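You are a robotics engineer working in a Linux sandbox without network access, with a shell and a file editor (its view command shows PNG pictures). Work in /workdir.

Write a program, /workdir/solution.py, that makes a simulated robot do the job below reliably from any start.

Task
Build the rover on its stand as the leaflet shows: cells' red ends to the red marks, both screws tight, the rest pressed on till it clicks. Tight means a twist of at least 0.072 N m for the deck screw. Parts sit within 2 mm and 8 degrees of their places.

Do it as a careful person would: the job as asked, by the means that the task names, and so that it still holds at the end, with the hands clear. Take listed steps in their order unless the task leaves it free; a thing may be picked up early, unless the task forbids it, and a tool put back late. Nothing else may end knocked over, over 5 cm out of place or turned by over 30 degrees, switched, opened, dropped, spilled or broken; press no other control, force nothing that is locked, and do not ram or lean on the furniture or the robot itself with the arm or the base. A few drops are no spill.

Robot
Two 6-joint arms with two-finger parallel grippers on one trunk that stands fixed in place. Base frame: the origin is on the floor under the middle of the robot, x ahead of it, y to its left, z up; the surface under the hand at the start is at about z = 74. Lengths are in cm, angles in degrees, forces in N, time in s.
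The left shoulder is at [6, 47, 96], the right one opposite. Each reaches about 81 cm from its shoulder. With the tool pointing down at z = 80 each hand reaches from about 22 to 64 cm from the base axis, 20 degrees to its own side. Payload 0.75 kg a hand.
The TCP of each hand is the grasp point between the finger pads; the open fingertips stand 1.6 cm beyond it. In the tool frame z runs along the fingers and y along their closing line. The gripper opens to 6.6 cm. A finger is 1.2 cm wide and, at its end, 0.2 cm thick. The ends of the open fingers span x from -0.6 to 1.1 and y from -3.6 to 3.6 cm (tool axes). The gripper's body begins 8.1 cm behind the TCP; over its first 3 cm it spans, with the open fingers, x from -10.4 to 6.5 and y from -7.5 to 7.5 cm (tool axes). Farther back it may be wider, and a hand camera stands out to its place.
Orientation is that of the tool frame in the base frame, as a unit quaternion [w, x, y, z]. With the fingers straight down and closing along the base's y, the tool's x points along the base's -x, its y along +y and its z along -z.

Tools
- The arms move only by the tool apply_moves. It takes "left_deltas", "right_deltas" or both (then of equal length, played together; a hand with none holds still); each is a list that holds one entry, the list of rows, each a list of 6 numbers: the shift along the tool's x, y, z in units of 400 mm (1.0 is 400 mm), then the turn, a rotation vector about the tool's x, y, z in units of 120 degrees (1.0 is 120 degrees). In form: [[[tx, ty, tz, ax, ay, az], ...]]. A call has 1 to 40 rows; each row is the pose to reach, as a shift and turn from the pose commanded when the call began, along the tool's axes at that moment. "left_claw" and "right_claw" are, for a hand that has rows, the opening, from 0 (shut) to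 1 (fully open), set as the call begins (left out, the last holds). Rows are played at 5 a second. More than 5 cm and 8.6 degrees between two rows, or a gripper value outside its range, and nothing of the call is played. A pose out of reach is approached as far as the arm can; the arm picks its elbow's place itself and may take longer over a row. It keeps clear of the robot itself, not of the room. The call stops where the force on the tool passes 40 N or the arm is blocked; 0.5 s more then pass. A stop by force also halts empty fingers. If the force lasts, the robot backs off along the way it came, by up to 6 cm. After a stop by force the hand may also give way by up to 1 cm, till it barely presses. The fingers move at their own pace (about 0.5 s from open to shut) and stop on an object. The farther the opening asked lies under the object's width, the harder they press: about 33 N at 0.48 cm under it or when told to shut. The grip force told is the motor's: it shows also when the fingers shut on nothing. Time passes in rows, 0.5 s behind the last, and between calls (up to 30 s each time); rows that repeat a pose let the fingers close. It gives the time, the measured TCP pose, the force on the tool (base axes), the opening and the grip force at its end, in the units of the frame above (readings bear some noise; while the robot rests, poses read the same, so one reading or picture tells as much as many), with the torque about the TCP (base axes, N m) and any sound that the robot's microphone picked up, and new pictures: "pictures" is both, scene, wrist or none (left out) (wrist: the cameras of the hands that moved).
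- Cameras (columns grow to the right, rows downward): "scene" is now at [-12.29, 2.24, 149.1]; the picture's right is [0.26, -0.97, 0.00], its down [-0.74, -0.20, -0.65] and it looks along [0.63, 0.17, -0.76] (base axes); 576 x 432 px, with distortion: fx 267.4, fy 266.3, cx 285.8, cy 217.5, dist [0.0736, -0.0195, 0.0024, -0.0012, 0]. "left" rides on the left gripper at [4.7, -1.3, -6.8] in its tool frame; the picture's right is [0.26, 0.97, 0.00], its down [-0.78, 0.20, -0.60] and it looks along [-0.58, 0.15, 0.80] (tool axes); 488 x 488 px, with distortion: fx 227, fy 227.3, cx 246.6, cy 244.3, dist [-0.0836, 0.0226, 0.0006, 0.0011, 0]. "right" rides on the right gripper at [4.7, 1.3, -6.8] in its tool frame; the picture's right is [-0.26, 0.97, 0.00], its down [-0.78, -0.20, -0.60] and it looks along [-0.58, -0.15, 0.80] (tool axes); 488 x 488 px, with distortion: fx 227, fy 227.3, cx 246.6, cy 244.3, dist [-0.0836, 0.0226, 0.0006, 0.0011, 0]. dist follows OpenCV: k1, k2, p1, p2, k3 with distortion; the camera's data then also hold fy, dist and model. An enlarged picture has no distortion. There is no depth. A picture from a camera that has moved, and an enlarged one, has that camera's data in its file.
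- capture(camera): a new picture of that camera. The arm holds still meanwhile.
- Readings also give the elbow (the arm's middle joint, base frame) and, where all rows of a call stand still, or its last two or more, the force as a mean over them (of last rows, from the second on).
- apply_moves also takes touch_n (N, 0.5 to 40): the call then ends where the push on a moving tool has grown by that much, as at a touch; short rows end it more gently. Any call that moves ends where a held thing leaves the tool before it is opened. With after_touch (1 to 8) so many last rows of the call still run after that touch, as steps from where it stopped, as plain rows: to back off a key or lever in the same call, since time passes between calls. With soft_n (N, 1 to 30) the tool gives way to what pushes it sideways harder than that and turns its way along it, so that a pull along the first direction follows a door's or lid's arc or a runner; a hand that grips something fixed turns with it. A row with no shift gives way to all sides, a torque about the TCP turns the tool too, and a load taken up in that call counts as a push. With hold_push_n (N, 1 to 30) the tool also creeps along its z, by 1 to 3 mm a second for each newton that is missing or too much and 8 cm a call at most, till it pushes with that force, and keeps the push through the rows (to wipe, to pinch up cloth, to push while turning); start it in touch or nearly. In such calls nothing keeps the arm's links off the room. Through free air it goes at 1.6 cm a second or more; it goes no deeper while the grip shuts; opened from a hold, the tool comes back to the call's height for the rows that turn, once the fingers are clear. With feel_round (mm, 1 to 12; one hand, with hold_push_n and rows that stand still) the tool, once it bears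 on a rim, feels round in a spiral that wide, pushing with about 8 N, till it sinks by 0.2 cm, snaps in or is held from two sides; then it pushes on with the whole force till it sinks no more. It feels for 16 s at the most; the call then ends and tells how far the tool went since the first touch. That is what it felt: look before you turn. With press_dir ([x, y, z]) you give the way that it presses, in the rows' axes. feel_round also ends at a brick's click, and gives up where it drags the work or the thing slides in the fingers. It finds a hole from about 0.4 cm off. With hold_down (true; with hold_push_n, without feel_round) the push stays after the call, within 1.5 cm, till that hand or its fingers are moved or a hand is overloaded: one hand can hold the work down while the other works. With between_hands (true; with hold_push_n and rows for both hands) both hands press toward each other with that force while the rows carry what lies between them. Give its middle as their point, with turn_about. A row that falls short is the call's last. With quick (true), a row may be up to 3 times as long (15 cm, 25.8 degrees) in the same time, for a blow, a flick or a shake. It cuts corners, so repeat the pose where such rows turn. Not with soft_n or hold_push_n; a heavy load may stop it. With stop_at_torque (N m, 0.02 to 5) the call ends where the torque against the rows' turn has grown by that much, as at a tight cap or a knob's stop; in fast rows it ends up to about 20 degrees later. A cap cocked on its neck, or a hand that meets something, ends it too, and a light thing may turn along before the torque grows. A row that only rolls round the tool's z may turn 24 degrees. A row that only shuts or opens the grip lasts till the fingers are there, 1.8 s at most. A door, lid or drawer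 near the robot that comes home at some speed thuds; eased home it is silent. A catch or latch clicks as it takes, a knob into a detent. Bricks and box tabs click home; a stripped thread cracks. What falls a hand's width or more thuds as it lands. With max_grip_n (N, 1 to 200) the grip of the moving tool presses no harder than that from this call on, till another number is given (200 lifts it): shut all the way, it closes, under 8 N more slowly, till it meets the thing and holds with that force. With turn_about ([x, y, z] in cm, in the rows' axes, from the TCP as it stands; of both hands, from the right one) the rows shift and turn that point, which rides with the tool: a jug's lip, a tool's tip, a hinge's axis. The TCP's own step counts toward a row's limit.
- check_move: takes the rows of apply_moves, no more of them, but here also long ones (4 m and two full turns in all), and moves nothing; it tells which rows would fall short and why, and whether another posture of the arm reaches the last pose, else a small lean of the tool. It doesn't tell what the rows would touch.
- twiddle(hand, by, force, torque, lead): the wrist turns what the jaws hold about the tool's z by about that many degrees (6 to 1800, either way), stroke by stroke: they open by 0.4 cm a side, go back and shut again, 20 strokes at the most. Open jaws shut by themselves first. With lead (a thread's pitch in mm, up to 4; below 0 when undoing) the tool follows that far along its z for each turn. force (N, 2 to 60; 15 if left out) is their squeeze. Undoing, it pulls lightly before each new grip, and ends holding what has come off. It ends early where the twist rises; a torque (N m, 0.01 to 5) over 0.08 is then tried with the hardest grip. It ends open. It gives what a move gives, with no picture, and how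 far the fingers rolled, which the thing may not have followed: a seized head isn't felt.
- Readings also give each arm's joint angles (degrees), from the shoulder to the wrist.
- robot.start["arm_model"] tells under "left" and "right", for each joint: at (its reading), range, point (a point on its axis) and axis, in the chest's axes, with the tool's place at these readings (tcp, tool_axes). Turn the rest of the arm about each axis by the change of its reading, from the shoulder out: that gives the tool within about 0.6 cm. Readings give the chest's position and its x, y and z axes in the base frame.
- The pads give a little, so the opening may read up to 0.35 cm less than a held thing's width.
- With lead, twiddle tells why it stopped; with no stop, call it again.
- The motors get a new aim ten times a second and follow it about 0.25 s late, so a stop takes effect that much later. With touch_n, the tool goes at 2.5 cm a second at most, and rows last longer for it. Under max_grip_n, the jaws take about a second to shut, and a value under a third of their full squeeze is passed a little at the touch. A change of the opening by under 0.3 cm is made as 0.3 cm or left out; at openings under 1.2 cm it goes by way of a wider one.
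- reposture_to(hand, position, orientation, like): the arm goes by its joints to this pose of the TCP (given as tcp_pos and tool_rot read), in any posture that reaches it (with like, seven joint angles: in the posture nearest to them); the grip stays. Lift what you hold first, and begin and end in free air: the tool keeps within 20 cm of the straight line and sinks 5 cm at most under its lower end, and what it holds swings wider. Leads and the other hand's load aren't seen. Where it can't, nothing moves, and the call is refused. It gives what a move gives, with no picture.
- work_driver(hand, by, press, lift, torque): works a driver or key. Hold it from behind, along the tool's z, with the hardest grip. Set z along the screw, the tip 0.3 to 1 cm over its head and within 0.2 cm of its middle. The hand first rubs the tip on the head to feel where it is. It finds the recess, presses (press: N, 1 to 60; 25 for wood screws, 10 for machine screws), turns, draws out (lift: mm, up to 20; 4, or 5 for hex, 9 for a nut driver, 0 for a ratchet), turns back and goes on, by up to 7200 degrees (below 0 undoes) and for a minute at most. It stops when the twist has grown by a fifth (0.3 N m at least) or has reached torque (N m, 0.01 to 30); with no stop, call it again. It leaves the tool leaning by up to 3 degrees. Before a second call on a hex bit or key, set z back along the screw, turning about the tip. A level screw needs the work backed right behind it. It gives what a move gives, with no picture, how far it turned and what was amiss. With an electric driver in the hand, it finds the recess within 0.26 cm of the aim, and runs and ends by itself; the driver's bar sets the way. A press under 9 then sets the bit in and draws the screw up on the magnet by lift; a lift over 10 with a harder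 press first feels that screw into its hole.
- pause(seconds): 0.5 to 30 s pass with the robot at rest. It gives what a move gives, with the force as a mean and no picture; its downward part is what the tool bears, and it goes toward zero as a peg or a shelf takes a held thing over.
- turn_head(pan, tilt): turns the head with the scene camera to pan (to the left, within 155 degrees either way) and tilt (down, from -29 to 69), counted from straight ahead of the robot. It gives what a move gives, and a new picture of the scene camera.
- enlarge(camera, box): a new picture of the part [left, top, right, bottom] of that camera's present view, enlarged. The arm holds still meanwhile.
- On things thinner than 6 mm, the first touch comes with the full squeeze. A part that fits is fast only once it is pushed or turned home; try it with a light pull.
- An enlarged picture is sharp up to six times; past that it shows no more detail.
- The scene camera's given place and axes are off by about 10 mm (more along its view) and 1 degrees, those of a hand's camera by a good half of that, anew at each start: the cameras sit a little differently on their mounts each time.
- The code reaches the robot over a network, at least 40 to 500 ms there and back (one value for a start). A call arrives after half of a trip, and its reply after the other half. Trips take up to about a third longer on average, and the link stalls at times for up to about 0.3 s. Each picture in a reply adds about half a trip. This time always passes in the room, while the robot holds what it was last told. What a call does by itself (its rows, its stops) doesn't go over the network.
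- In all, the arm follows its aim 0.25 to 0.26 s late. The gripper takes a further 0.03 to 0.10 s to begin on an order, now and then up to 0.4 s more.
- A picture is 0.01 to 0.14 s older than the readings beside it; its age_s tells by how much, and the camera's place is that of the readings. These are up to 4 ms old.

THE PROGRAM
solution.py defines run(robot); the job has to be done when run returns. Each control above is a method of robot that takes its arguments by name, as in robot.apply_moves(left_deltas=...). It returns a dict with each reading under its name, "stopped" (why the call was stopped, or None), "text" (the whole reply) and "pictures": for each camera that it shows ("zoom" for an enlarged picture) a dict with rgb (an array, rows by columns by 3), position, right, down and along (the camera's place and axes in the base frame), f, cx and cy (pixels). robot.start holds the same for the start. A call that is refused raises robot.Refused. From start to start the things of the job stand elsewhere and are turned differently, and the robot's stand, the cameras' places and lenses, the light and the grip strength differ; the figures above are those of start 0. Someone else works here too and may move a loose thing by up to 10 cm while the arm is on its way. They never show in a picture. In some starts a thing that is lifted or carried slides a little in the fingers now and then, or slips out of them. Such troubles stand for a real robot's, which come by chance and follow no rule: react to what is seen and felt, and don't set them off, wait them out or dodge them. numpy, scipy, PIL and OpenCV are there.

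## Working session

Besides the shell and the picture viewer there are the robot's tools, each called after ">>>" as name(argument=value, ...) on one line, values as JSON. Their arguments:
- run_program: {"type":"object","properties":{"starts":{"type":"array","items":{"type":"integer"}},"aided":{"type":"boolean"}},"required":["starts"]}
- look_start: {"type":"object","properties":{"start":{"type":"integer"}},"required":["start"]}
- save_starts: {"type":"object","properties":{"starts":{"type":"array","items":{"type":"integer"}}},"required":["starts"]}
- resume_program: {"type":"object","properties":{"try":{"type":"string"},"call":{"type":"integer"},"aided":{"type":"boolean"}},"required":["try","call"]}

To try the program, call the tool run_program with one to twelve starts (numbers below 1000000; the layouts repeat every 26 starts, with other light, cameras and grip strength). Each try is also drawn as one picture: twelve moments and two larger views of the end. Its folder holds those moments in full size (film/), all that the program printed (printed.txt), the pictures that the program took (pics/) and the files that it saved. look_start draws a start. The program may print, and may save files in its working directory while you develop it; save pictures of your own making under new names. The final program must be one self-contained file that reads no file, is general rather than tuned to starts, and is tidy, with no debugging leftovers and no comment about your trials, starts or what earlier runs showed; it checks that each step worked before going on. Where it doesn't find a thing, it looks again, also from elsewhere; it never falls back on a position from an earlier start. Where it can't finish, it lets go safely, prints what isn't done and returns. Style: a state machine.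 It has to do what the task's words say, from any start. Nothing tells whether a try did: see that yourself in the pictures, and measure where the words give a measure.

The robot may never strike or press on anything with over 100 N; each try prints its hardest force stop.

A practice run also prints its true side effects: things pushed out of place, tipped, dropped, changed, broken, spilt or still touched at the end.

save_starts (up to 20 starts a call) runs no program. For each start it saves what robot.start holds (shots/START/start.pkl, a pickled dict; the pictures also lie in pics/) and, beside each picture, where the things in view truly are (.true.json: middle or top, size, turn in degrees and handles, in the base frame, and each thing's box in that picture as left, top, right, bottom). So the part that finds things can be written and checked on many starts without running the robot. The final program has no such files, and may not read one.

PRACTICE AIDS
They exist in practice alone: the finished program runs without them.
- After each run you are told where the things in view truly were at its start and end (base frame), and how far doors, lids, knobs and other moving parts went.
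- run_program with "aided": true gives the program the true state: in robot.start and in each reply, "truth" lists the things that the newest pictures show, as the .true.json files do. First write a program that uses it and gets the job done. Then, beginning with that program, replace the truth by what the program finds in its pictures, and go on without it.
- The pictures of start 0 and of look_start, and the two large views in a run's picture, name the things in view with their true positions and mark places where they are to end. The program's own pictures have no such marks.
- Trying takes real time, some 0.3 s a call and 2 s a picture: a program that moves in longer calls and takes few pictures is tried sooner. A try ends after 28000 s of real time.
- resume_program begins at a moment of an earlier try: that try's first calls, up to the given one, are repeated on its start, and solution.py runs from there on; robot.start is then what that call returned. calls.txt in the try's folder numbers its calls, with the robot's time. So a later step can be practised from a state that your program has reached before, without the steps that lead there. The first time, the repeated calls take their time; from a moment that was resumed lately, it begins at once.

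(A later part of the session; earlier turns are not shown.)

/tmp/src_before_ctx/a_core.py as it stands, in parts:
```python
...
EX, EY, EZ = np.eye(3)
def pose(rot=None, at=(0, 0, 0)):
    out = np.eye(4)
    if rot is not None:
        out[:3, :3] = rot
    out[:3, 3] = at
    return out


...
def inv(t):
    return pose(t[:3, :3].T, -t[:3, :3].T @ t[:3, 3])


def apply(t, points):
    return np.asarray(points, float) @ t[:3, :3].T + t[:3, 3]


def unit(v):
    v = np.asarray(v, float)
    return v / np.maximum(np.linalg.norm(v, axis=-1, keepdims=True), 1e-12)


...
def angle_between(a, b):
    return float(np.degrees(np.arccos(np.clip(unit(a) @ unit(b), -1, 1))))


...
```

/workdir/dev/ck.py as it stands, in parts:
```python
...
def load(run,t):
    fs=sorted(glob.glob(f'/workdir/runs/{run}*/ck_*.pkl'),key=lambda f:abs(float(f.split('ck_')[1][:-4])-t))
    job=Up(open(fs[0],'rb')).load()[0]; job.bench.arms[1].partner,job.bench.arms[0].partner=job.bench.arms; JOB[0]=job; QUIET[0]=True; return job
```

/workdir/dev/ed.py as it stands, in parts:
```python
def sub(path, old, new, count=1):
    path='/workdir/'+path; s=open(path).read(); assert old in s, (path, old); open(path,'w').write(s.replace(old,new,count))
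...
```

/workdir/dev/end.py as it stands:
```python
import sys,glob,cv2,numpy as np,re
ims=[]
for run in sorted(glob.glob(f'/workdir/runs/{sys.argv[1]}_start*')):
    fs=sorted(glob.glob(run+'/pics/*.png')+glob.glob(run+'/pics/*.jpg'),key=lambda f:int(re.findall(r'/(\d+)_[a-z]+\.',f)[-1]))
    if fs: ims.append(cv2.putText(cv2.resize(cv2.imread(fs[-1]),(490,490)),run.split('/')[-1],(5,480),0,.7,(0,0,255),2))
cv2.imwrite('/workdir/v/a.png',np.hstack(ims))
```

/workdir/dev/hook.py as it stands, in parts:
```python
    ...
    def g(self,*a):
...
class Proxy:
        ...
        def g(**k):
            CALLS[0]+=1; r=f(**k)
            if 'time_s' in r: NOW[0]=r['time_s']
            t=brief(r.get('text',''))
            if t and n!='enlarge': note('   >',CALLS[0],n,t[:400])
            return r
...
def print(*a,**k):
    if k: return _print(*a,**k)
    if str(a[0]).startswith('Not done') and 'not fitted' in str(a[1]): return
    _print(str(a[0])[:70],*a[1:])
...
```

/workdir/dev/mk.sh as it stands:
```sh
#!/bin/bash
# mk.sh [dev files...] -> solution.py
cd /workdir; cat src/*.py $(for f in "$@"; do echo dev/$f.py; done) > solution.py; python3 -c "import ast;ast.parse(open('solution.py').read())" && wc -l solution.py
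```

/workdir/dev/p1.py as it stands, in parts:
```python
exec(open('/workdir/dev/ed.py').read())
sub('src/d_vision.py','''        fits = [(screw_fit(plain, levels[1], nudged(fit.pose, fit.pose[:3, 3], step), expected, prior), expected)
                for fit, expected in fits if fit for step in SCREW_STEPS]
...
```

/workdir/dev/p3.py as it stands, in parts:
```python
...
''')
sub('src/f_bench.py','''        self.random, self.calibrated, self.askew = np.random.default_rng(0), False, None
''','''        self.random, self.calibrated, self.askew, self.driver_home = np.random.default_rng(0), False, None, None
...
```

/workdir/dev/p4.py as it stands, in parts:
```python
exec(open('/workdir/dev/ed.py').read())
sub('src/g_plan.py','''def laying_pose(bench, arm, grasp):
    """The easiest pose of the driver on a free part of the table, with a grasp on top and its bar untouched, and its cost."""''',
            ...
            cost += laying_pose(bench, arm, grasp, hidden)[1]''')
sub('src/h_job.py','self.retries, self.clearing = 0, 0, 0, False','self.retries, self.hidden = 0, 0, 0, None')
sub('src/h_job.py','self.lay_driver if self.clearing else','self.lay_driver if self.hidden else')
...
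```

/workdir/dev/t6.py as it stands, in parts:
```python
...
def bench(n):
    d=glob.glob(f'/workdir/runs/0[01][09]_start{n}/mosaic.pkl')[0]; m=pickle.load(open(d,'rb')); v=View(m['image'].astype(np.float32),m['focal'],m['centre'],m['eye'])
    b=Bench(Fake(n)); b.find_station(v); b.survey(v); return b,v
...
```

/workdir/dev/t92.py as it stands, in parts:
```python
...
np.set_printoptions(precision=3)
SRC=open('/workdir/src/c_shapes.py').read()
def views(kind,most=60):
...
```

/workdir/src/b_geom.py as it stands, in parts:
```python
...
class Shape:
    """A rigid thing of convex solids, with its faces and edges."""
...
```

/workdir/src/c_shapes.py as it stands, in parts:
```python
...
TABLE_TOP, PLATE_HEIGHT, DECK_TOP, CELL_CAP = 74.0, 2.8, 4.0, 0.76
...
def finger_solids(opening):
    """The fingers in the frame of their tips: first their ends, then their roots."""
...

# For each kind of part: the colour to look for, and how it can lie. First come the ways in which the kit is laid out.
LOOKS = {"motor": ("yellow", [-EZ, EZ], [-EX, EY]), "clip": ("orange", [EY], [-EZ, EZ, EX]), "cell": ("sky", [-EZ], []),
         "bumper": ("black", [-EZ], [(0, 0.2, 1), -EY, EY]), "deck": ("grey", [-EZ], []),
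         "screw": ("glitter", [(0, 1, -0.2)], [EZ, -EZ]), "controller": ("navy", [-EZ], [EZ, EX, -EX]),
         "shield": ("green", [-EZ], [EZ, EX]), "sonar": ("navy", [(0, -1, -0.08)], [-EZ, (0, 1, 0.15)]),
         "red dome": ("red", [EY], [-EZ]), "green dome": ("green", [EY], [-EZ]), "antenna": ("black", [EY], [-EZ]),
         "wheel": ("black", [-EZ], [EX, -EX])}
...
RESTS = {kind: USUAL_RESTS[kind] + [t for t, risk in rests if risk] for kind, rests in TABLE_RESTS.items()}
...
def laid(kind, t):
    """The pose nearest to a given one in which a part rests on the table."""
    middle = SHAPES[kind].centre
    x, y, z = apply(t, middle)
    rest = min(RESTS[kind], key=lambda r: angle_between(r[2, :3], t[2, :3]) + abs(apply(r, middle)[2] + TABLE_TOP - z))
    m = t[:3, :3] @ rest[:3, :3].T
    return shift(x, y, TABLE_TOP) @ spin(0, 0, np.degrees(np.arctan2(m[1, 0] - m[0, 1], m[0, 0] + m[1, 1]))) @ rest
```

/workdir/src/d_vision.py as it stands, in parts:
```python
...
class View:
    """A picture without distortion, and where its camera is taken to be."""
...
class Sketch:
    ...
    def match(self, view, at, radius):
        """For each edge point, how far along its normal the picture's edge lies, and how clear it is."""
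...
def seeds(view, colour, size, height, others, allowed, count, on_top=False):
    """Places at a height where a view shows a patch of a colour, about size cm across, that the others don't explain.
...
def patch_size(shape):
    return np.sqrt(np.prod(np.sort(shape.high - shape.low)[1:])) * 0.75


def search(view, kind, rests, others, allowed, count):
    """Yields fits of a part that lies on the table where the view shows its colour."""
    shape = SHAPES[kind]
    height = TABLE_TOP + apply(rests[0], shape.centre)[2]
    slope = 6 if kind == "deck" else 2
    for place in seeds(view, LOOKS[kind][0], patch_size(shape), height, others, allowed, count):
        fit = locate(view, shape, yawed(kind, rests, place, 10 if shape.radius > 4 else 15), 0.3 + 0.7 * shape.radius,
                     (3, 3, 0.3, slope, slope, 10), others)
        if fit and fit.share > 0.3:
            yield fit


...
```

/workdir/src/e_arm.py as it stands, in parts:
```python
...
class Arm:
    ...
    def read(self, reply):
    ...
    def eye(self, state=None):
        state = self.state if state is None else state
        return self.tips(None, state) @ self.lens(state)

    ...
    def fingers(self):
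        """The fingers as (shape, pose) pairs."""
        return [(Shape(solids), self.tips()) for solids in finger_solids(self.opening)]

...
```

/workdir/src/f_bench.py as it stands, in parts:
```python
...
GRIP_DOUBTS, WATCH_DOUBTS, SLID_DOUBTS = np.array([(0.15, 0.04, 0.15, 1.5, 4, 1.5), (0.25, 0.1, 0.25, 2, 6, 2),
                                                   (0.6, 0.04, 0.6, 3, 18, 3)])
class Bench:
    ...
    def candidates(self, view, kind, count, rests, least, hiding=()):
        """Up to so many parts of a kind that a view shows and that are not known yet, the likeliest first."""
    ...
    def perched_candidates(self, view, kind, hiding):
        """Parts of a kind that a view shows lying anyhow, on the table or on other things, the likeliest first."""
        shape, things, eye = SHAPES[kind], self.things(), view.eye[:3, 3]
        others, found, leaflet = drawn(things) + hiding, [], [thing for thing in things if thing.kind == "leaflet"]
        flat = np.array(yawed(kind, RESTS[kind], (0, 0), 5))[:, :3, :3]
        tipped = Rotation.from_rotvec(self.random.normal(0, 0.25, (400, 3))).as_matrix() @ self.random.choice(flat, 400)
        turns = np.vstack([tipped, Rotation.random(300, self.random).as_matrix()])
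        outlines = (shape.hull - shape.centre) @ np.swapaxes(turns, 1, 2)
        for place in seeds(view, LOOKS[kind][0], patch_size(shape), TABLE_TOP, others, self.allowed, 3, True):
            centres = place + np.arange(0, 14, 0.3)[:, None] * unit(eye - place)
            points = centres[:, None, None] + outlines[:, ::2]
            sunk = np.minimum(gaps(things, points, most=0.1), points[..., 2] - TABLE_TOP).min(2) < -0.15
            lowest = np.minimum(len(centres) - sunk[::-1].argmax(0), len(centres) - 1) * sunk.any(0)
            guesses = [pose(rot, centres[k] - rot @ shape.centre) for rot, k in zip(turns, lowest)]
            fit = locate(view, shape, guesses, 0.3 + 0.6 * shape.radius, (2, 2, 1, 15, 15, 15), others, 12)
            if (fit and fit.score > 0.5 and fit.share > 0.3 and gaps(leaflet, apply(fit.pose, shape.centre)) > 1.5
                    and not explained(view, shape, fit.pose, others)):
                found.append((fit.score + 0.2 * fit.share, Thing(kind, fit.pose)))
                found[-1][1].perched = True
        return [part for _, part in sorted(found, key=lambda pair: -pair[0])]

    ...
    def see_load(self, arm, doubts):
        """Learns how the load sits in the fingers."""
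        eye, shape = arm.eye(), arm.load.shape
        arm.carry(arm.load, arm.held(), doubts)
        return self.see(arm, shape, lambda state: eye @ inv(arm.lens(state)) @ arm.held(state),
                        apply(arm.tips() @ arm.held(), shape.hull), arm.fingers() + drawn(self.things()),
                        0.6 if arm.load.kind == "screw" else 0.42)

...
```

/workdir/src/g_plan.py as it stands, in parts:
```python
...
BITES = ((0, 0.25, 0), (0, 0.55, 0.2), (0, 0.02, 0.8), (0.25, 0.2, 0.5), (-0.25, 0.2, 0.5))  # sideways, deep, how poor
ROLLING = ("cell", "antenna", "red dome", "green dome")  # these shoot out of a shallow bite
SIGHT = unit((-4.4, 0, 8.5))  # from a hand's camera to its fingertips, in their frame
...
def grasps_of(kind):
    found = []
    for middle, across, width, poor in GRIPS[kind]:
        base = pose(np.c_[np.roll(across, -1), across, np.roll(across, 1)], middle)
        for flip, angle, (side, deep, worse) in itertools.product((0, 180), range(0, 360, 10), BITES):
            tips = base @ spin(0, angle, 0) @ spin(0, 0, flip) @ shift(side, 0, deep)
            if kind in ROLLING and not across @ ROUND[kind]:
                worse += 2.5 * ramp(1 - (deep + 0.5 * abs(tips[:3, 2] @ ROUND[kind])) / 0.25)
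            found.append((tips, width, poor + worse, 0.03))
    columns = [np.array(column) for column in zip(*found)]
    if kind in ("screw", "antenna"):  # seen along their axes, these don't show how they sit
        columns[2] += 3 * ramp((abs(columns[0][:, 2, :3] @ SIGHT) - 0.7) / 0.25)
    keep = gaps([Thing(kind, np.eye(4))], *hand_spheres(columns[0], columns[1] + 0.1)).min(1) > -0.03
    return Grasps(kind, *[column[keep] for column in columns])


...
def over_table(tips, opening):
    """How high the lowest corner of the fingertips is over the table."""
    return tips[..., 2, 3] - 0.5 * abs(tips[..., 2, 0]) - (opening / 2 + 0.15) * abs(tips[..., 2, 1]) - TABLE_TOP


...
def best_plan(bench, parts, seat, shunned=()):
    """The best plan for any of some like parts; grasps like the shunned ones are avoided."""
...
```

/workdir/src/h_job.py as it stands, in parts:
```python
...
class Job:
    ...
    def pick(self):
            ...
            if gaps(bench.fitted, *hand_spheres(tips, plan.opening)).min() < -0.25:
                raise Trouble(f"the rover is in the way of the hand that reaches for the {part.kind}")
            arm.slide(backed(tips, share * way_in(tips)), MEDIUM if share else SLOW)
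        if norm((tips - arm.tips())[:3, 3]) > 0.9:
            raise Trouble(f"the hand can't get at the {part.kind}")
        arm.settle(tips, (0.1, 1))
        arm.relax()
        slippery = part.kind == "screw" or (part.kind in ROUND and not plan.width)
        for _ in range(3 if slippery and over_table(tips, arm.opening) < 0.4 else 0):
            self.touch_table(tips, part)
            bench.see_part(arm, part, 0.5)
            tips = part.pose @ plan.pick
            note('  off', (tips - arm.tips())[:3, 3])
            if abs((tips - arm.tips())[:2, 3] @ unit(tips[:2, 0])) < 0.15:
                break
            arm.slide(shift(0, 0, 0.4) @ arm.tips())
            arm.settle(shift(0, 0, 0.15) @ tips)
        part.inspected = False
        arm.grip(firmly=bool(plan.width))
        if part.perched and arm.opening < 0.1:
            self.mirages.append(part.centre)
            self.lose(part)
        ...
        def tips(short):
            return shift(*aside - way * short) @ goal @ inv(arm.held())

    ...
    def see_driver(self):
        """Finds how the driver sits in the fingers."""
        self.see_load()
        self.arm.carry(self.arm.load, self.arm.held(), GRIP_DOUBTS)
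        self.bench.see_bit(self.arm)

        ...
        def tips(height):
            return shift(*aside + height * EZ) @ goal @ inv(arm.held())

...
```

```bash
cd /workdir && cat dev/ck.py; sed -n 405,416p src/d_vision.py; python3 - <<'E'
exec(open('/workdir/dev/ed.py').read())
sub('src/h_job.py','''        """Finds how the driver sits in the fingers."""
        self.see_load()
''','''        """Finds how the driver sits in the fingers; its handle shows that poorly, so it is first sought as it sat before."""
        fit = self.bench.see_load(self.arm, GRIP_DOUBTS / 4)
        if not fit or fit.score < 0.75 or self.failures % 2:
            self.see_load()
''')
sub('src/c_shapes.py','"shield": ("green", ','"shield": ("green red", ')
sub('src/c_shapes.py','the colour to look for','the colours to look for')
sub('src/d_vision.py','''    for place in seeds(view, LOOKS[kind][0], patch_size(shape), height, others, allowed, count):''',
'''    for place in (place for colour in LOOKS[kind][0].split()
                  for place in seeds(view, colour, patch_size(shape), height, others, allowed, count)):''')
sub('src/f_bench.py','''        for place in seeds(view, LOOKS[kind][0], patch_size(shape), TABLE_TOP, others, self.allowed, 3, True):''',
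'''        for place in np.vstack([seeds(view, colour, patch_size(shape), TABLE_TOP, others, self.allowed, 3, True)
                                for colour in LOOKS[kind][0].split()]):''')
sub('src/g_plan.py','''        for flip, angle, (side, deep, worse) in itertools.product((0, 180), range(0, 360, 10), BITES):
''','''        for flip, angle, (side, deep, worse) in itertools.product((0, 180), range(0, 360, 10),
                                                                  SCREW_BITES if kind == "screw" else BITES):
''')
sub('src/g_plan.py','''ROLLING = (''','''SCREW_BITES = BITES[:2] + ((0, 0.02, 3.5), (0.12, 0.16, 0.5), (-0.12, 0.16, 0.5), (0, 0.14, 0.8)) + BITES[3:]
ROLLING = (''')
sub('src/h_job.py','''        for _ in range(3 if slippery and over_table(tips, arm.opening) < 0.4 else 0):
''','''        for leeway in (0.1, 0.13, 0.16, np.inf) if slippery and over_table(tips, arm.opening) < 0.4 else ():
''')
sub('src/h_job.py','''@ unit(tips[:2, 0])) < 0.15:''','''@ unit(tips[:2, 0])) < leeway:''')
E
dev/mk.sh hook; grep -n "^def best_plan" -A14 src/g_plan.py; grep -n "^class Plan" -A75 src/g_plan.py
```

```text
# exec'd helper: load a checkpoint offline
import os,sys,glob
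_cwd=os.getcwd(); os.makedirs('/tmp/w',exist_ok=True); os.chdir('/tmp/w')
exec(''.join(open(f).read() for f in sorted(glob.glob('/workdir/src/*.py')))+open('/workdir/dev/hook.py').read())
os.chdir(_cwd); print=_print
def load(run,t):
    fs=sorted(glob.glob(f'/workdir/runs/{run}*/ck_*.pkl'),key=lambda f:abs(float(f.split('ck_')[1][:-4])-t))
    job=Up(open(fs[0],'rb')).load()[0]; job.bench.arms[1].partner,job.bench.arms[0].partner=job.bench.arms; JOB[0]=job; QUIET[0]=True; return job
def search(view, kind, rests, others, allowed, count):
    """Yields fits of a part that lies on the table where the view shows its colour."""
    shape = SHAPES[kind]
    height = TABLE_TOP + apply(rests[0], shape.centre)[2]
    slope = 6 if kind == "deck" else 2
    for place in seeds(view, LOOKS[kind][0], patch_size(shape), height, others, allowed, count):
        fit = locate(view, shape, yawed(kind, rests, place, 10 if shape.radius > 4 else 15), 0.3 + 0.7 * shape.radius,
                     (3, 3, 0.3, slope, slope, 10), others)
        if fit and fit.share > 0.3:
            yield fit


3308 solution.py
448:def best_plan(bench, parts, seat, shunned=()):
449-    """The best plan for any of some like parts; grasps like the shunned ones are avoided."""
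450-    best = min((Plan(bench, part, seat, False, shunned) for part in parts), key=lambda plan: plan.cost)
451-    if best.cost > RELAY_COST + 3:
452-        best = min([best] + [Plan(bench, part, seat, True, shunned) for part in parts], key=lambda plan: plan.cost)
453-    for part in parts:
454-        if best.cost == np.inf:
455-            holder = next((arm for arm in bench.arms if arm.load is part), None)
456-            best = Shift(bench, part, holder) if holder else shift_plan(bench, part)
457-    return best
458-
459-
460-def pressing_pose(arms, points, penalties, way, things):
461-    """The easiest pose of shut fingertips that press along a way on one of some points, as cost, arm, pose and point."""
462-    angles = np.array(list(itertools.product(range(0, 360, 20), (0, 14, 28, 40, 50, 60), range(0, 360, 30))))
271:class Plan:
272-    """The next move with a part: to its seat if one grasp will do for that, else to a place on the table."""
273-
274-    def __init__(self, bench, part, seat, relays, shunned):
275-        self.part, self.cost, grasps = part, np.inf, grasps_of(part.kind)
276-        holder = next((arm for arm in bench.arms if arm.load is part), None)
277-        grasps = grasps.with_that_of(holder) if holder else grasps
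278-        self.picks = (holding_options(bench, holder, grasps) if holder
279-                      else pick_options(bench, part, grasps, shunned, bench.things()))
280-        penalties = 2 * grasps.costs + 4 * sum(map(grasps.likeness, shunned))
281-        self.stops = [Options(bench, grasps.around(bench.rover @ seat.goal), grasps.widths + RELEASE_SLACK, penalties,
282-                              grasps.gives, bench.things([part]), bench.rover[:3, :3] @ seat.way * (seat.stroke + 1.5),
283-                              RELEASE_SLACK)]
284-        if relays:
285-            self.add_stops(bench, grasps)
286-        for _ in range(300):
287-            moves = self.cheapest()
288-            if not moves or (all([options.check(side, grasp, rest) for options, side, grasp, rest in moves])
289-                             and self.leaves_room(bench, seat, *moves[-1][1:3])):
290-                break
291-        else:
292-            moves = None
293-        if moves:
294-            (_, side, grasp, rest), (stop, *_) = moves[:2]
295-            self.arm, self.cost = bench.arms[side], self.picks.costs[side, grasp] + rest[grasp]
296-            self.grasp, self.width = grasps.poses[grasp], grasps.widths[grasp]
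297-            tips, self.opening = self.picks.chosen(side, grasp)
298-            self.pick = inv(part.pose) @ tips
299-            self.goal, self.direct = stop.chosen(side, grasp)[0] @ inv(self.grasp), stop is self.stops[0]
300-        del self.picks, self.stops
301-
302-    def leaves_room(self, bench, seat, side, grasp):
303-        """Whether a way of fitting the part stands; one that keeps the other hand from holding the rover gets dearer."""
304-        stop, (tips, opening) = self.stops[0], self.stops[0].chosen(side, grasp)
305-        if not seat.tips_rover:
306-            return True
307-        cost = holding_pose(bench, bench.arms[side], [backed(tips, stop.lead_in), tips], opening,
308-                            apply(bench.rover @ seat.pose, seat.spot), seat.burden)[0]
309-        return cost < 2 * AWKWARD or not stop.disfavour(side, tips, 14 if seat.clicks else 7)
310-
311-    def add_stops(self, bench, grasps):
312-        kind, others = self.part.kind, bench.things([self.part])
313-        for place in free_places(bench, self.part, 9):
314-            for rest, risk in TABLE_RESTS[kind]:
315-                for t in yawed(kind, [rest], place, 20):
316-                    room = gaps(others, apply(t, SHAPES[kind].hull)).min()
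317-                    if room > 1:
318-                        tips = grasps.around(t)
319-                        tips = tips if upright(kind, t) or kind not in ROUND else tips[::12].copy()
320-                        self.stops.append(Options(bench, tips, grasps.widths + PICK_SLACK,
321-                                                  grasps.costs + risk + (3 - room) / 4, grasps.gives, others))
322-
323-    def cheapest(self):
324-        """The cheapest chain of pickings and settings down, each as options, arm, grasp and the cost of the rest."""
325-        costs = np.array([stop.costs for stop in self.stops])
326-        onward = [np.r_[0, np.full(len(costs) - 1, np.inf)]]
327-        for _ in range(2 if len(costs) > 1 else 0):
328-            carried = (costs + onward[-1][:, None, None]).min(0)
329-            onward.append(np.r_[0, RELAY_COST + (costs[1:] + carried).min((1, 2))])
330-        moves, source = [], self.picks
331-        for later in onward[::-1]:
332-            options = costs + later[:, None, None]
333-            total = source.costs + options.min(0)
334-            if total.min() == np.inf:
335-                return None
336-            side, grasp = np.unravel_index(total.argmin(), total.shape)
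337-            stop = self.stops[options[:, side, grasp].argmin()]
338-            moves += [(source, side, grasp, options.min(0)[side]), (stop, side, grasp, source.costs[side])]
339-            if stop is self.stops[0]:
340-                return moves
341-            source = stop
342-
343-
344-def slipperiness(part, tips):
345-    """A cost for pinches, at poses (n, 4, 4) of the fingertips, in which a part bears on the pads' rims, not on their middles."""
346-    local, reaches = inv(part.pose) @ tips, []
```

```bash
cd /workdir && cat > dev/t_sp.py <<'E'
import re,time
exec(open('/workdir/dev/ck.py').read())
np.set_printoptions(precision=2,suppress=True)
for run in sys.argv[1:]:
    seen=0
    for l in open(f'/workdir/runs/{run}/notes.txt'):
        m=re.match(r'pick t(\d+) w\d+ screw (\w+) cost (\S+) direct (\w+) screw tilt (\S+) w0.9',l)
        if not m or seen>=2: continue
        seen+=1
        job=load(run,int(m[1])-3); b=job.bench
        parts=[p for p in b.loose if p.kind=='screw']
        if job.todo[0].kind!='screw' or not parts: continue
        p=best_plan(b,parts,job.todo[0])
        if p.cost<np.inf:
            t=p.part.pose@p.pick; g=p.goal@p.grasp
            print(run,m[2],m[3],m[4],m[5],'->',p.arm.hand,round(p.cost,1),p.direct,round(angle_between(t[:3,2],-EZ)),round(angle_between(g[:3,2],-EZ)),apply(inv(p.grasp),np.array([0,0,.2])),p.width,flush=True)
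        else: print(run,m[0],'inf')
E
(python3 dev/t_sp.py 073_start138 073_start136 073_start135 073_start137 072_start133 072_start130 067_start70 > /tmp/a.txt 2>&1 & python3 dev/t_sp.py 069_start104 069_start105 069_start118 068_start82 068_start96 067_start56 067_start74 067_start95 072_start132 > /tmp/b.txt 2>&1; wait); cat /tmp/a.txt /tmp/b.txt
```

```text
073_start138 right 6.4 True 41>40 -> right 6.9 True 11 70 [ 0.25  0.   -0.2 ] 0.9
073_start138 right 6.6 True 41>40 -> right 6.9 True 11 70 [ 0.25  0.   -0.2 ] 0.9
073_start136 right 6.4 True 41>40 -> right 7.3 True 41 40 [-0.12  0.   -0.16] 0.9
073_start136 right 7.2 True 11>70 -> right 7.2 True 11 70 [-0.25  0.   -0.2 ] 0.9
073_start135 right 7.1 True 31>50 -> right 7.8 True 21 60 [ 0.12  0.   -0.16] 0.9
073_start135 right 7.2 True 11>70 -> right 7.2 True 11 70 [-0.25  0.   -0.2 ] 0.9
073_start137 left 13.3 False 10>15 -> left 13.4 False 10 15 [-0.12  0.   -0.16] 0.9
073_start137 left 13.1 False 4>11 -> left 13.1 False 4 11 [ 0.12  0.   -0.16] 0.9
072_start133 right 6.5 True 41>40 -> right 6.9 True 21 60 [ 0.12  0.   -0.16] 0.9
072_start133 right 6.9 True 41>40 -> right 6.9 True 21 60 [ 0.12  0.   -0.16] 0.9
072_start130 right 6.9 True 41>40 -> left 7.0 True 21 60 [ 0.12  0.   -0.16] 0.9
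072_start130 right 7.2 True 11>70 -> right 7.1 True 11 70 [ 0.12  0.   -0.16] 0.9
067_start70 left 7.4 True 11>80 -> left 7.4 True 11 80 [ 0.25  0.   -0.2 ] 0.9
067_start70 right 14.5 False 41>40 -> right 14.5 False 41 40 [-0.25  0.   -0.2 ] 0.9
069_start104 right 6.9 True 41>40 -> left 7.0 True 21 60 [ 0.12  0.   -0.16] 0.9
069_start104 left 1.6 True 19>20 -> left 1.6 True 19 20 [ 0.    0.   -0.25] 0.9
069_start105 right 6.3 True 11>70 -> right 6.3 True 11 70 [ 0.25  0.   -0.2 ] 0.9
069_start105 right 13.1 True 31>50 -> right 14.4 True 31 50 [ 0.    0.   -0.14] 0.9
069_start118 right 7.9 True 4>80 -> right 7.8 True 15 70 [ 0.12  0.   -0.16] 0.9
069_start118 right 11.5 True 23>60 -> right 14.2 True 31 50 [ 0.    0.   -0.14] 0.9
068_start82 right 7.9 True 11>70 -> right 7.8 True 11 70 [ 0.12  0.   -0.16] 0.9
068_start82 right 18.1 False 31>50 -> right 18.7 False 31 50 [-0.12  0.   -0.16] 0.9
068_start96 left 8.1 True 11>80 -> left 8.1 True 11 80 [ 0.25  0.   -0.2 ] 0.9
068_start96 right 14.5 False 31>50 -> right 14.5 False 31 50 [-0.25  0.   -0.2 ] 0.9
067_start56 right 7.5 True 11>70 -> right 7.5 True 11 70 [ 0.12  0.   -0.16] 0.9
067_start56 right 16.3 False 31>50 -> right 16.3 False 31 50 [-0.25  0.   -0.2 ] 0.9
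067_start74 right 12.3 True 11>70 -> right 12.0 True 11 70 [ 0.12  0.   -0.16] 0.9
067_start74 right 15.8 False 23>23 -> right 17.9 False 23 23 [-0.25  0.   -0.2 ] 0.9
067_start95 right 8.4 True 11>70 -> right 8.4 True 11 70 [-0.25  0.   -0.2 ] 0.9
067_start95 right 27.3 False 21>23 -> right 30.4 False 21 60 [ 0.    0.   -0.14] 0.9
072_start132 right 6.3 True 11>70 -> right 6.3 True 11 70 [ 0.25  0.   -0.2 ] 0.9
072_start132 right 8.2 True 11>70 -> right 8.2 True 11 70 [-0.25  0.   -0.2 ] 0.9
```

```bash
cd /workdir && python3 - <<'E'
exec(open('/workdir/dev/ed.py').read())
sub('src/g_plan.py','(0.12, 0.16, 0.5), (-0.12, 0.16, 0.5), (0, 0.14, 0.8))','(0.12, 0.16, 0.8), (-0.12, 0.16, 0.8), (0, 0.14, 1.2))')
E
cat > dev/t_sh.py <<'E'
import re,time
exec(open('/workdir/dev/ck.py').read())
np.set_printoptions(precision=2,suppress=True)
job=load('073_start135',1805); b=job.bench
d=pickle.load(open('/workdir/runs/073_start135/o/0271.pkl','rb'))
view=View(cv2.imdecode(d['jpg'],1).astype(np.float32)/255*1.5,d['focal'],d['centre'],d['eye'])
fp=[p for k_,p in d['others'] if k_=='fingers']
hid=[(Shape(s),fp[0]) for s in finger_solids(d['opening'][1])]
t0=time.time(); c=b.candidates(view,'shield',2,RESTS['shield'],0.55,hid); print([(p.centre,p.pose[2,:3]) for p in c],time.time()-t0)
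part=c[0]; b.loose.append(part)
for k in range(4):
    t0=time.time(); p=best_plan(b,[part],job.todo[0])
    t=part.pose@p.pick
    print(type(p).__name__,p.arm.hand,round(p.cost,1),p.direct,p.width,round(angle_between(t[:3,2],-EZ)),round(angle_between((p.goal@p.grasp)[:3,2],-EZ)),p.goal[2,:3],p.goal[:3,3],round(time.time()-t0))
    if p.direct: break
    part.pose=laid('shield',p.goal)
E
python3 dev/t_sh.py
```

```text
[(array([38.7 , -9.86, 74.9 ]), array([-0.,  0., -1.]))] 0.14080429077148438
Plan right 19.6 False 3.6 30 60 [-1.  0. -0.] [30.16 -6.89 75.7 ] 3
Plan right 3.5 True 3.6 20 70 [0. 0. 1.] [ 44.45 -21.48  81.8 ] 0
```

```bash
cd /workdir && dev/mk.sh hook
```

```text
3308 solution.py
```

>>> run_program(starts=[139,140,141,143])

```text
start 139: the program ran to its end; ended at 3171 s after 1279 calls; force stops 0; side effects: none; picture: runs/074_start139/film.png
truly, at the start (base frame, cm): gear motor middle [43.6, 14.9, 75.1], turned 174.0 degrees; gear motor middle [52.7, -5.0, 75.1], turned -178.0 degrees; battery cell middle [49.9, 19.6, 74.9], turned 93.0 degrees; battery cell middle [56.4, 26.1, 74.9], turned 95.0 degrees; rover deck middle [49.5, -18.5, 76.0], turned -91.0 degrees; motor clip middle [34.6, 2.2, 74.6], turned 89.0 degrees; motor clip middle [36.0, -21.8, 74.6], turned 70.0 degrees; front bumper middle [62.0, 2.0, 74.8], turned -93.0 degrees; deck screw middle [36.2, -30.8, 74.4], turned 4.0 degrees; rover controller middle [70.0, 38.9, 74.8], turned 96.0 degrees; motor shield middle [40.9, 38.3, 74.9], turned 69.0 degrees; sonar sensor middle [34.3, 13.5, 74.7], turned 76.0 degrees; lamp dome middle [31.8, -26.3, 74.6], turned -175.0 degrees; lamp dome middle [38.0, -10.3, 74.6], turned -79.0 degrees; rover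 antenna middle [33.8, 22.4, 74.8], turned 111.0 degrees; rover wheel middle [56.3, 15.6, 77.0], turned 172.0 degrees
truly, at the end (base frame, cm): gear motor middle [51.5, 8.2, 77.9], turned 179.0 degrees; gear motor middle [51.3, -0.5, 77.9], turned 179.0 degrees; battery cell middle [43.3, 4.0, 77.7], turned -91.0 degrees; battery cell middle [46.4, 4.0, 77.7], turned 90.0 degrees; rover deck middle [47.7, 4.0, 80.8], turned -91.0 degrees; motor clip middle [49.7, 7.5, 78.2], turned 89.0 degrees; motor clip middle [49.5, 0.3, 78.2], turned 89.0 degrees; front bumper middle [40.6, 4.1, 77.6], turned -91.0 degrees; deck screw middle [54.1, 2.7, 80.3], turned -128.0 degrees; deck screw middle [41.2, 5.9, 80.4], turned -84.0 degrees; rover controller middle [48.3, 4.0, 81.6], turned -91.0 degrees; motor shield middle [48.0, 4.0, 82.7], turned -91.0 degrees; sonar sensor middle [42.4, 4.0, 82.4], turned -90.0 degrees; lamp dome middle [44.3, 6.0, 81.8], turned 91.0 degrees; lamp dome middle [44.3, 2.0, 81.8], turned -89.0 degrees; rover antenna middle [52.5, 3.9, 83.8], turned 83.0 degrees
pick: the grip on the screw is 0.0 cm wide, which doesn't fit
insert: the left arm was stopped: stopped in row 5 (left hand): the he

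start 140: the program ran to its end; ended at 2322 s after 1071 calls; force stops 0; side effects: none; picture: runs/074_start140/film.png
truly, at the start (base frame, cm): gear motor middle [40.3, 22.7, 75.1], turned -177.0 degrees; gear motor middle [38.1, -4.0, 75.1], turned 176.0 degrees; battery cell middle [58.1, 40.2, 74.9], turned -160.0 degrees; battery cell middle [29.1, 18.0, 74.9], turned -53.0 degrees; rover deck middle [37.7, -12.4, 76.0], turned -77.0 degrees; motor clip middle [61.3, 28.1, 74.6], turned -83.0 degrees; motor clip middle [59.3, 2.2, 74.6], turned -131.0 degrees; front bumper middle [47.7, 32.5, 74.8], turned -106.0 degrees; deck screw middle [48.7, -16.6, 74.4], turned 0.0 degrees; rover controller middle [33.8, 44.7, 74.8], turned 7.0 degrees; motor shield middle [54.0, 31.8, 74.9], turned -166.0 degrees; sonar sensor middle [60.2, 17.7, 74.7], turned -93.0 degrees; lamp dome middle [66.6, -14.8, 74.6], turned -151.0 degrees; rover antenna middle [29.3, 30.9, 74.8], turned 15.0 degrees; rover wheel middle [49.7, 21.8, 77.0], turned 170.0 degrees; rover wheel middle [47.8, -2.3, 77.0], turned 159.0 degrees
truly, at the end (base frame, cm): gear motor middle [46.5, 13.2, 77.9], turned 179.0 degrees; gear motor middle [46.3, 4.6, 77.9], turned 179.0 degrees; battery cell middle [38.4, 9.1, 77.7], turned -91.0 degrees; battery cell middle [41.5, 9.0, 77.7], turned 89.0 degrees; rover deck middle [42.7, 9.0, 80.8], turned -91.0 degrees; motor clip middle [44.7, 12.5, 78.2], turned 89.0 degrees; motor clip middle [44.6, 5.3, 78.2], turned 89.0 degrees; front bumper middle [35.6, 9.1, 77.6], turned -91.0 degrees; deck screw middle [36.3, 10.9, 80.4], turned -110.0 degrees; deck screw middle [49.1, 7.8, 80.3], turned -38.0 degrees; rover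 controller middle [43.3, 9.0, 81.6], turned -91.0 degrees; motor shield middle [43.0, 9.0, 82.7], turned 89.0 degrees; sonar sensor middle [37.4, 9.1, 82.4], turned -91.0 degrees; lamp dome middle [39.3, 11.0, 81.8], turned 76.0 degrees; lamp dome middle [39.3, 7.0, 81.8], turned -88.0 degrees; rover antenna middle [47.5, 8.9, 83.8], turned 49.0 degrees
pick: the grip on the red dome is 0.0 cm wide, which doesn't fit

start 141: the program ran to its end; ended at 2386 s after 1038 calls; force stops 0; side effects: none; picture: runs/074_start141/film.png
truly, at the start (base frame, cm): gear motor middle [35.7, 15.3, 75.1], turned -164.0 degrees; gear motor middle [47.5, -6.0, 75.1], turned -170.0 degrees; battery cell middle [33.8, 28.0, 74.9], turned -117.0 degrees; battery cell middle [62.4, 7.4, 74.9], turned -51.0 degrees; rover deck middle [53.7, -17.2, 76.0], turned -85.0 degrees; motor clip middle [63.6, 30.9, 74.6], turned -101.0 degrees; motor clip middle [55.2, -5.3, 74.6], turned -4.0 degrees; front bumper middle [54.3, 26.5, 74.8], turned -122.0 degrees; deck screw middle [37.3, -27.9, 74.3], turned 75.0 degrees; deck screw middle [64.9, -10.3, 74.4], turned 28.0 degrees; rover controller middle [36.2, 40.6, 74.8], turned -149.0 degrees; motor shield middle [48.0, 42.7, 74.9], turned -129.0 degrees; sonar sensor middle [49.6, 35.9, 74.7], turned 148.0 degrees; lamp dome middle [51.3, 16.0, 74.6], turned -169.0 degrees; lamp dome middle [56.7, -23.0, 74.6], turned 8.0 degrees; rover antenna middle [55.9, 36.6, 74.8], turned -100.0 degrees
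truly, at the end (base frame, cm): gear motor middle [51.5, 8.3, 77.9], turned 180.0 degrees; gear motor middle [51.4, -0.4, 77.9], turned 180.0 degrees; battery cell middle [46.4, 3.9, 77.7], turned 90.0 degrees; battery cell middle [43.3, 4.0, 77.7], turned -90.0 degrees; rover deck middle [47.7, 3.9, 80.8], turned -90.0 degrees; motor clip middle [49.6, 0.3, 78.2], turned 90.0 degrees; motor clip middle [49.7, 7.5, 78.2], turned 90.0 degrees; front bumper middle [40.6, 4.0, 77.6], turned -90.0 degrees; deck screw middle [41.3, 5.8, 80.4], turned -77.0 degrees; deck screw middle [54.1, 2.8, 80.3], turned -37.0 degrees; rover controller middle [48.3, 3.9, 81.6], turned -90.0 degrees; motor shield middle [48.0, 3.9, 82.7], turned 90.0 degrees; sonar sensor middle [42.4, 4.0, 82.4], turned -90.0 degrees; lamp dome middle [44.3, 6.0, 81.8], turned 66.0 degrees; lamp dome middle [44.3, 2.0, 81.8], turned -70.0 degrees; rover antenna middle [52.5, 3.9, 83.8], turned 60.0 degrees
pick: the grip on the screw is 0.0 cm wide, which doesn't fit

start 143: the program ran to its end; ended at 2813 s after 1092 calls; force stops 0; side effects: none; picture: runs/074_start143/film.png
truly, at the start (base frame, cm): gear motor middle [41.6, 18.1, 75.1], turned -158.0 degrees; gear motor middle [43.8, -10.5, 75.1], turned 177.0 degrees; battery cell middle [46.8, 42.0, 74.9], turned 5.0 degrees; battery cell middle [35.0, 10.9, 74.9], turned 77.0 degrees; rover deck middle [52.0, -18.1, 75.9], turned 80.0 degrees; motor clip middle [34.6, 3.3, 74.6], turned 41.0 degrees; motor clip middle [69.3, -23.6, 74.6], turned 33.0 degrees; front bumper middle [52.4, 27.0, 74.8], turned -62.0 degrees; deck screw middle [41.7, -34.0, 74.3], turned 178.0 degrees; deck screw middle [39.6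, -3.5, 74.3], turned 87.0 degrees; rover controller middle [58.8, 41.6, 74.8], turned -30.0 degrees; motor shield middle [60.3, 29.9, 74.9], turned -68.0 degrees; sonar sensor middle [34.5, 39.4, 74.7], turned -34.0 degrees; lamp dome middle [44.2, -5.6, 74.6], turned 145.0 degrees; lamp dome middle [60.6, 0.3, 74.6], turned 139.0 degrees; rover antenna middle [45.0, 35.7, 74.8], turned 120.0 degrees
truly, at the end (base frame, cm): gear motor middle [51.4, 8.2, 77.9], turned 179.0 degrees; gear motor middle [51.3, -0.5, 77.9], turned 179.0 degrees; battery cell middle [43.2, 4.0, 77.7], turned -91.0 degrees; battery cell middle [46.4, 4.0, 77.7], turned 89.0 degrees; rover deck middle [47.7, 3.9, 80.8], turned -91.0 degrees; motor clip middle [49.6, 7.5, 78.2], turned 89.0 degrees; motor clip middle [49.5, 0.3, 78.2], turned 89.0 degrees; front bumper middle [40.5, 4.1, 77.6], turned -91.0 degrees; deck screw middle [54.0, 2.7, 80.3], turned -14.0 degrees; deck screw middle [41.2, 5.9, 80.4], turned -62.0 degrees; rover controller middle [48.3, 3.9, 81.6], turned -91.0 degrees; motor shield middle [48.0, 3.9, 82.7], turned -91.0 degrees; sonar sensor middle [42.4, 4.0, 82.4], turned -91.0 degrees; lamp dome middle [44.3, 6.0, 81.8], turned 72.0 degrees; lamp dome middle [44.2, 2.0, 81.8], turned -94.0 degrees; rover antenna middle [52.5, 3.9, 83.8], turned 88.0 degrees
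```

```bash
cd /workdir; python3 dev/end.py 074; for r in 074_start139 074_start140 074_start141; do echo == $r; grep -v "^   #\|CK call\| R \| P " runs/$r/notes.txt | grep -B5 -A4 '!!' | cut -c1-170; done; for r in runs/074_*; do echo $r $(grep -c "heard: snap" $r/notes.txt) $(grep -c "heard: click" $r/notes.txt) $(grep -c "heard:.*\(pop\|crack\|thud\)" $r/notes.txt); done
```

```text
== 074_start139
  down -0.02
choose t245 w142 motor
pick t245 w144 motor right cost 3.5 direct False screw tilt 26>26 wNone at [ 61. -24.  74.]
  touch -0.04
  off [-0.03 -0.05 -0.  ]
  !! Trouble("the grip on the screw is 0.0 cm wide, which doesn't fit")
recover t282 w157 motor
choose t287 w158 motor
pick t292 w186 motor right cost 8.2 direct True motor tilt 30>30 w1.87 at [51. -4. 75.]
carry t349 w201 motor
--
choose t1010 w578 cell
pick t1010 w578 cell left cost 0.7 direct True cell tilt 7>0 w1.85 at [54. 27. 75.]
carry t1036 w587 cell
insert t1043 w591 cell
   > 406 apply_moves stopped in row 5 (left hand): the held thing left the tool; the commanded pose is now the measured one
  !! Trouble('the left arm was stopped: stopped in row 5 (left hand): the held thing left the tool; the commanded pose is now the measured one')
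recover t1065 w601 cell
choose t1071 w602 cell
check t1071 w602 cell
  check (np.float64(0.95), array([ 0.03, -0.  , -0.18, -0.6 ,  0.19,  0.6 ]))
== 074_start140
insert t1792 w1145 antenna
  hold 22 [ 3.97 -3.76  0.32] 40
   > 846 apply_moves heard: snap
choose t1847 w1187 red dome
pick t1847 w1189 red dome left cost 12.4 direct False red dome tilt 21>21 w1.3 at [61. 11. 75.]
  !! Trouble("the grip on the red dome is 0.0 cm wide, which doesn't fit")
recover t1868 w1196 red dome
choose t1872 w1197 red dome
pick t1874 w1202 red dome left cost 12.3 direct False red dome tilt 21>21 w1.3 at [61. 11. 75.]
carry t1896 w1209 red dome
== 074_start141
  check (np.float64(0.62), array([-0.01,  0.06, -0.07, -0.97, -0.57,  3.51]))
choose t1138 w660 screw
pick t1138 w663 screw right cost 13.8 direct True screw tilt 31>50 w0.9 at [ 64. -10.  74.]
  touch -0.01
  off [ 0.   -0.16  0.02]
  !! Trouble("the grip on the screw is 0.0 cm wide, which doesn't fit")
recover t1169 w673 screw
choose t1174 w674 screw
pick t1176 w680 screw right cost 16.2 direct True screw tilt 41>40 w0.9 at [65. -9. 74.]
  touch 0.01
runs/074_start139 11 2 0
runs/074_start140 11 2 0
runs/074_start141 11 2 0
runs/074_start143 11 2 0
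```

View /workdir/v/a.png

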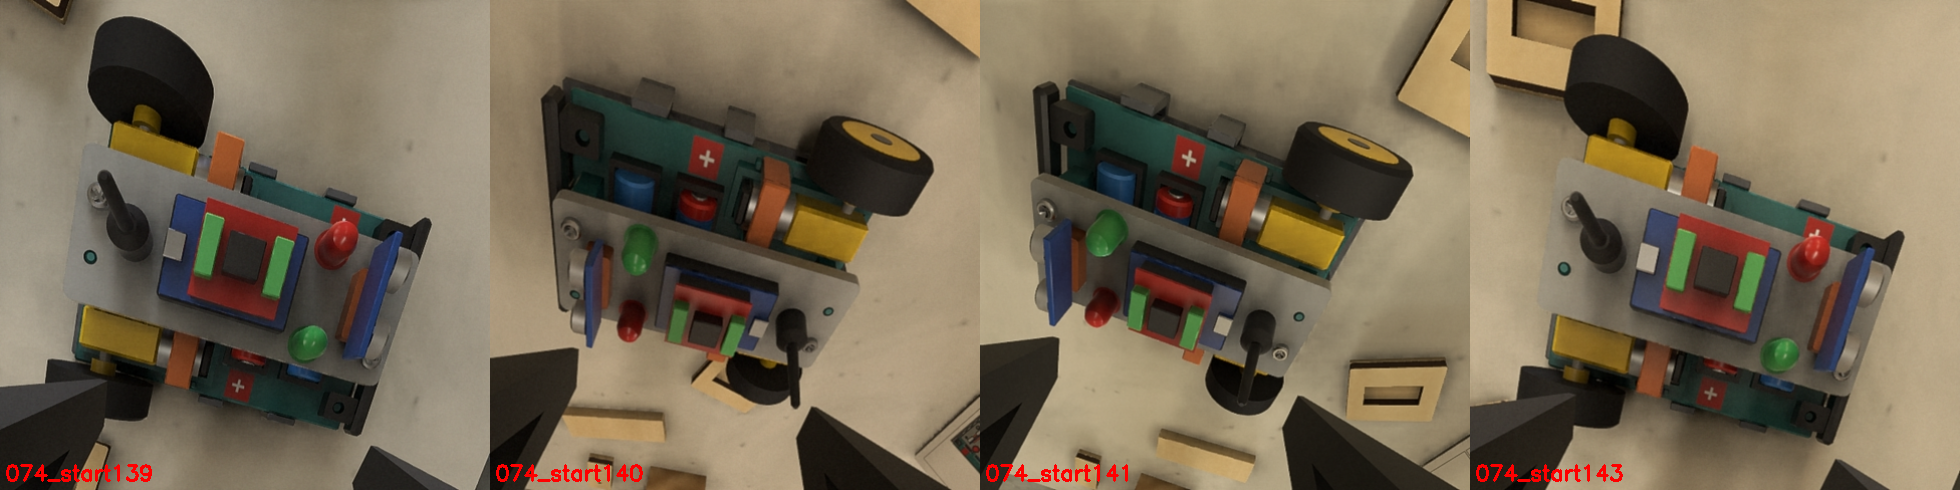

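```bash
cd /workdir && cat > dev/t_head.py <<'E'
import glob,re,pickle,sys,numpy as np
np.set_printoptions(precision=2,suppress=True)
for run in sorted(glob.glob(f'runs/{sys.argv[1]}_start*')):
    L=[l for l in open(run+'/notes.txt') if not l.startswith(('CK',' R',' P'))]
    for i,l in enumerate(L):
        m=re.match(r'pick t\d+ w\d+ \w+ (\w+) cost (\S+) direct (\w+) screw tilt (\d+)>(\d+) w(\S+) at (.*)',l)
        if m:
            j=i+1; t=[]
            while j<len(L) and L[j].startswith(' '): t.append(L[j].strip()); j+=1
            bad=[x for x in t if x.startswith('!!')]
            pics=[re.match(r'#(\d+) screw (\S+)',x) for x in t if x.endswith('s') and ' r0.5 ' in x]
            if not pics: continue
            d=pickle.load(open(f'{run}/o/{int(pics[-1][1]):04d}.pkl','rb'))
            tips=[p for k,p in d['others'] if k=='fingers'][0]
            head=(d['pose']@[0,0,.2,1])[:3]; eye=d['eye'][:3,3]
            head2=eye+(head-eye)*(74.44-eye[2])/(head[2]-eye[2])
            loc=lambda p:(np.linalg.inv(tips)@np.r_[p,1])[:3]
            print(m[4],run[5:],pics[-1][1],len(pics),m[1],m[6],'OK ' if not bad else 'BAD',loc(head2),'fit z %.2f'%(head[2]-74.44),'axis',tips[:3,:3].T@d['pose'][:3,2],'up',tips[2,:3],pics[-1][2])
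E
python3 dev/t_head.py 074
```

```text
26 074_start139 60 1 right None BAD [-0.37 -0.   -0.43] fit z -0.18 axis [ 0.4  -0.92 -0.01] up [ 0.45 -0.   -0.89] 0.78
11 074_start139 166 1 right 0.9 OK  [ 0.17  0.09 -0.25] fit z -0.14 axis [-0.93 -0.   -0.36] up [ 0.18  0.06 -0.98] 0.76
15 074_start139 198 1 right 0.9 OK  [-0.07  0.03 -0.11] fit z -0.04 axis [ 0.92  0.21 -0.34] up [-0.17  0.2  -0.97] 0.89
41 074_start140 150 1 right 0.9 OK  [-0.11 -0.05 -0.15] fit z -0.07 axis [-0.61  0.01 -0.8 ] up [ 0.65  0.06 -0.76] 0.83
41 074_start140 185 2 right 0.9 OK  [-0.14  0.09 -0.15] fit z -0.09 axis [-0.6   0.21 -0.77] up [ 0.65  0.06 -0.76] 0.88
11 074_start141 156 1 right 0.9 OK  [ 0.17  0.01 -0.28] fit z -0.10 axis [-0.93  0.01 -0.37] up [ 0.18  0.06 -0.98] 0.77
31 074_start141 172 1 right 0.9 BAD [-0.03  0.17 -0.14] fit z -0.08 axis [-0.72  0.2  -0.66] up [ 0.51  0.06 -0.86] 0.82
41 074_start141 178 2 right 0.9 OK  [-0.18  0.01 -0.21] fit z -0.09 axis [-0.6   0.21 -0.77] up [ 0.65  0.06 -0.75] 0.83
11 074_start143 158 2 right 0.9 OK  [-0.3   0.   -0.23] fit z 0.03 axis [ 0.92 -0.01 -0.38] up [-0.18 -0.06 -0.98] 0.89
41 074_start143 170 1 right 0.9 OK  [-0.08 -0.12 -0.14] fit z -0.12 axis [-0.6   0.22 -0.77] up [ 0.65  0.07 -0.76] 0.82
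```

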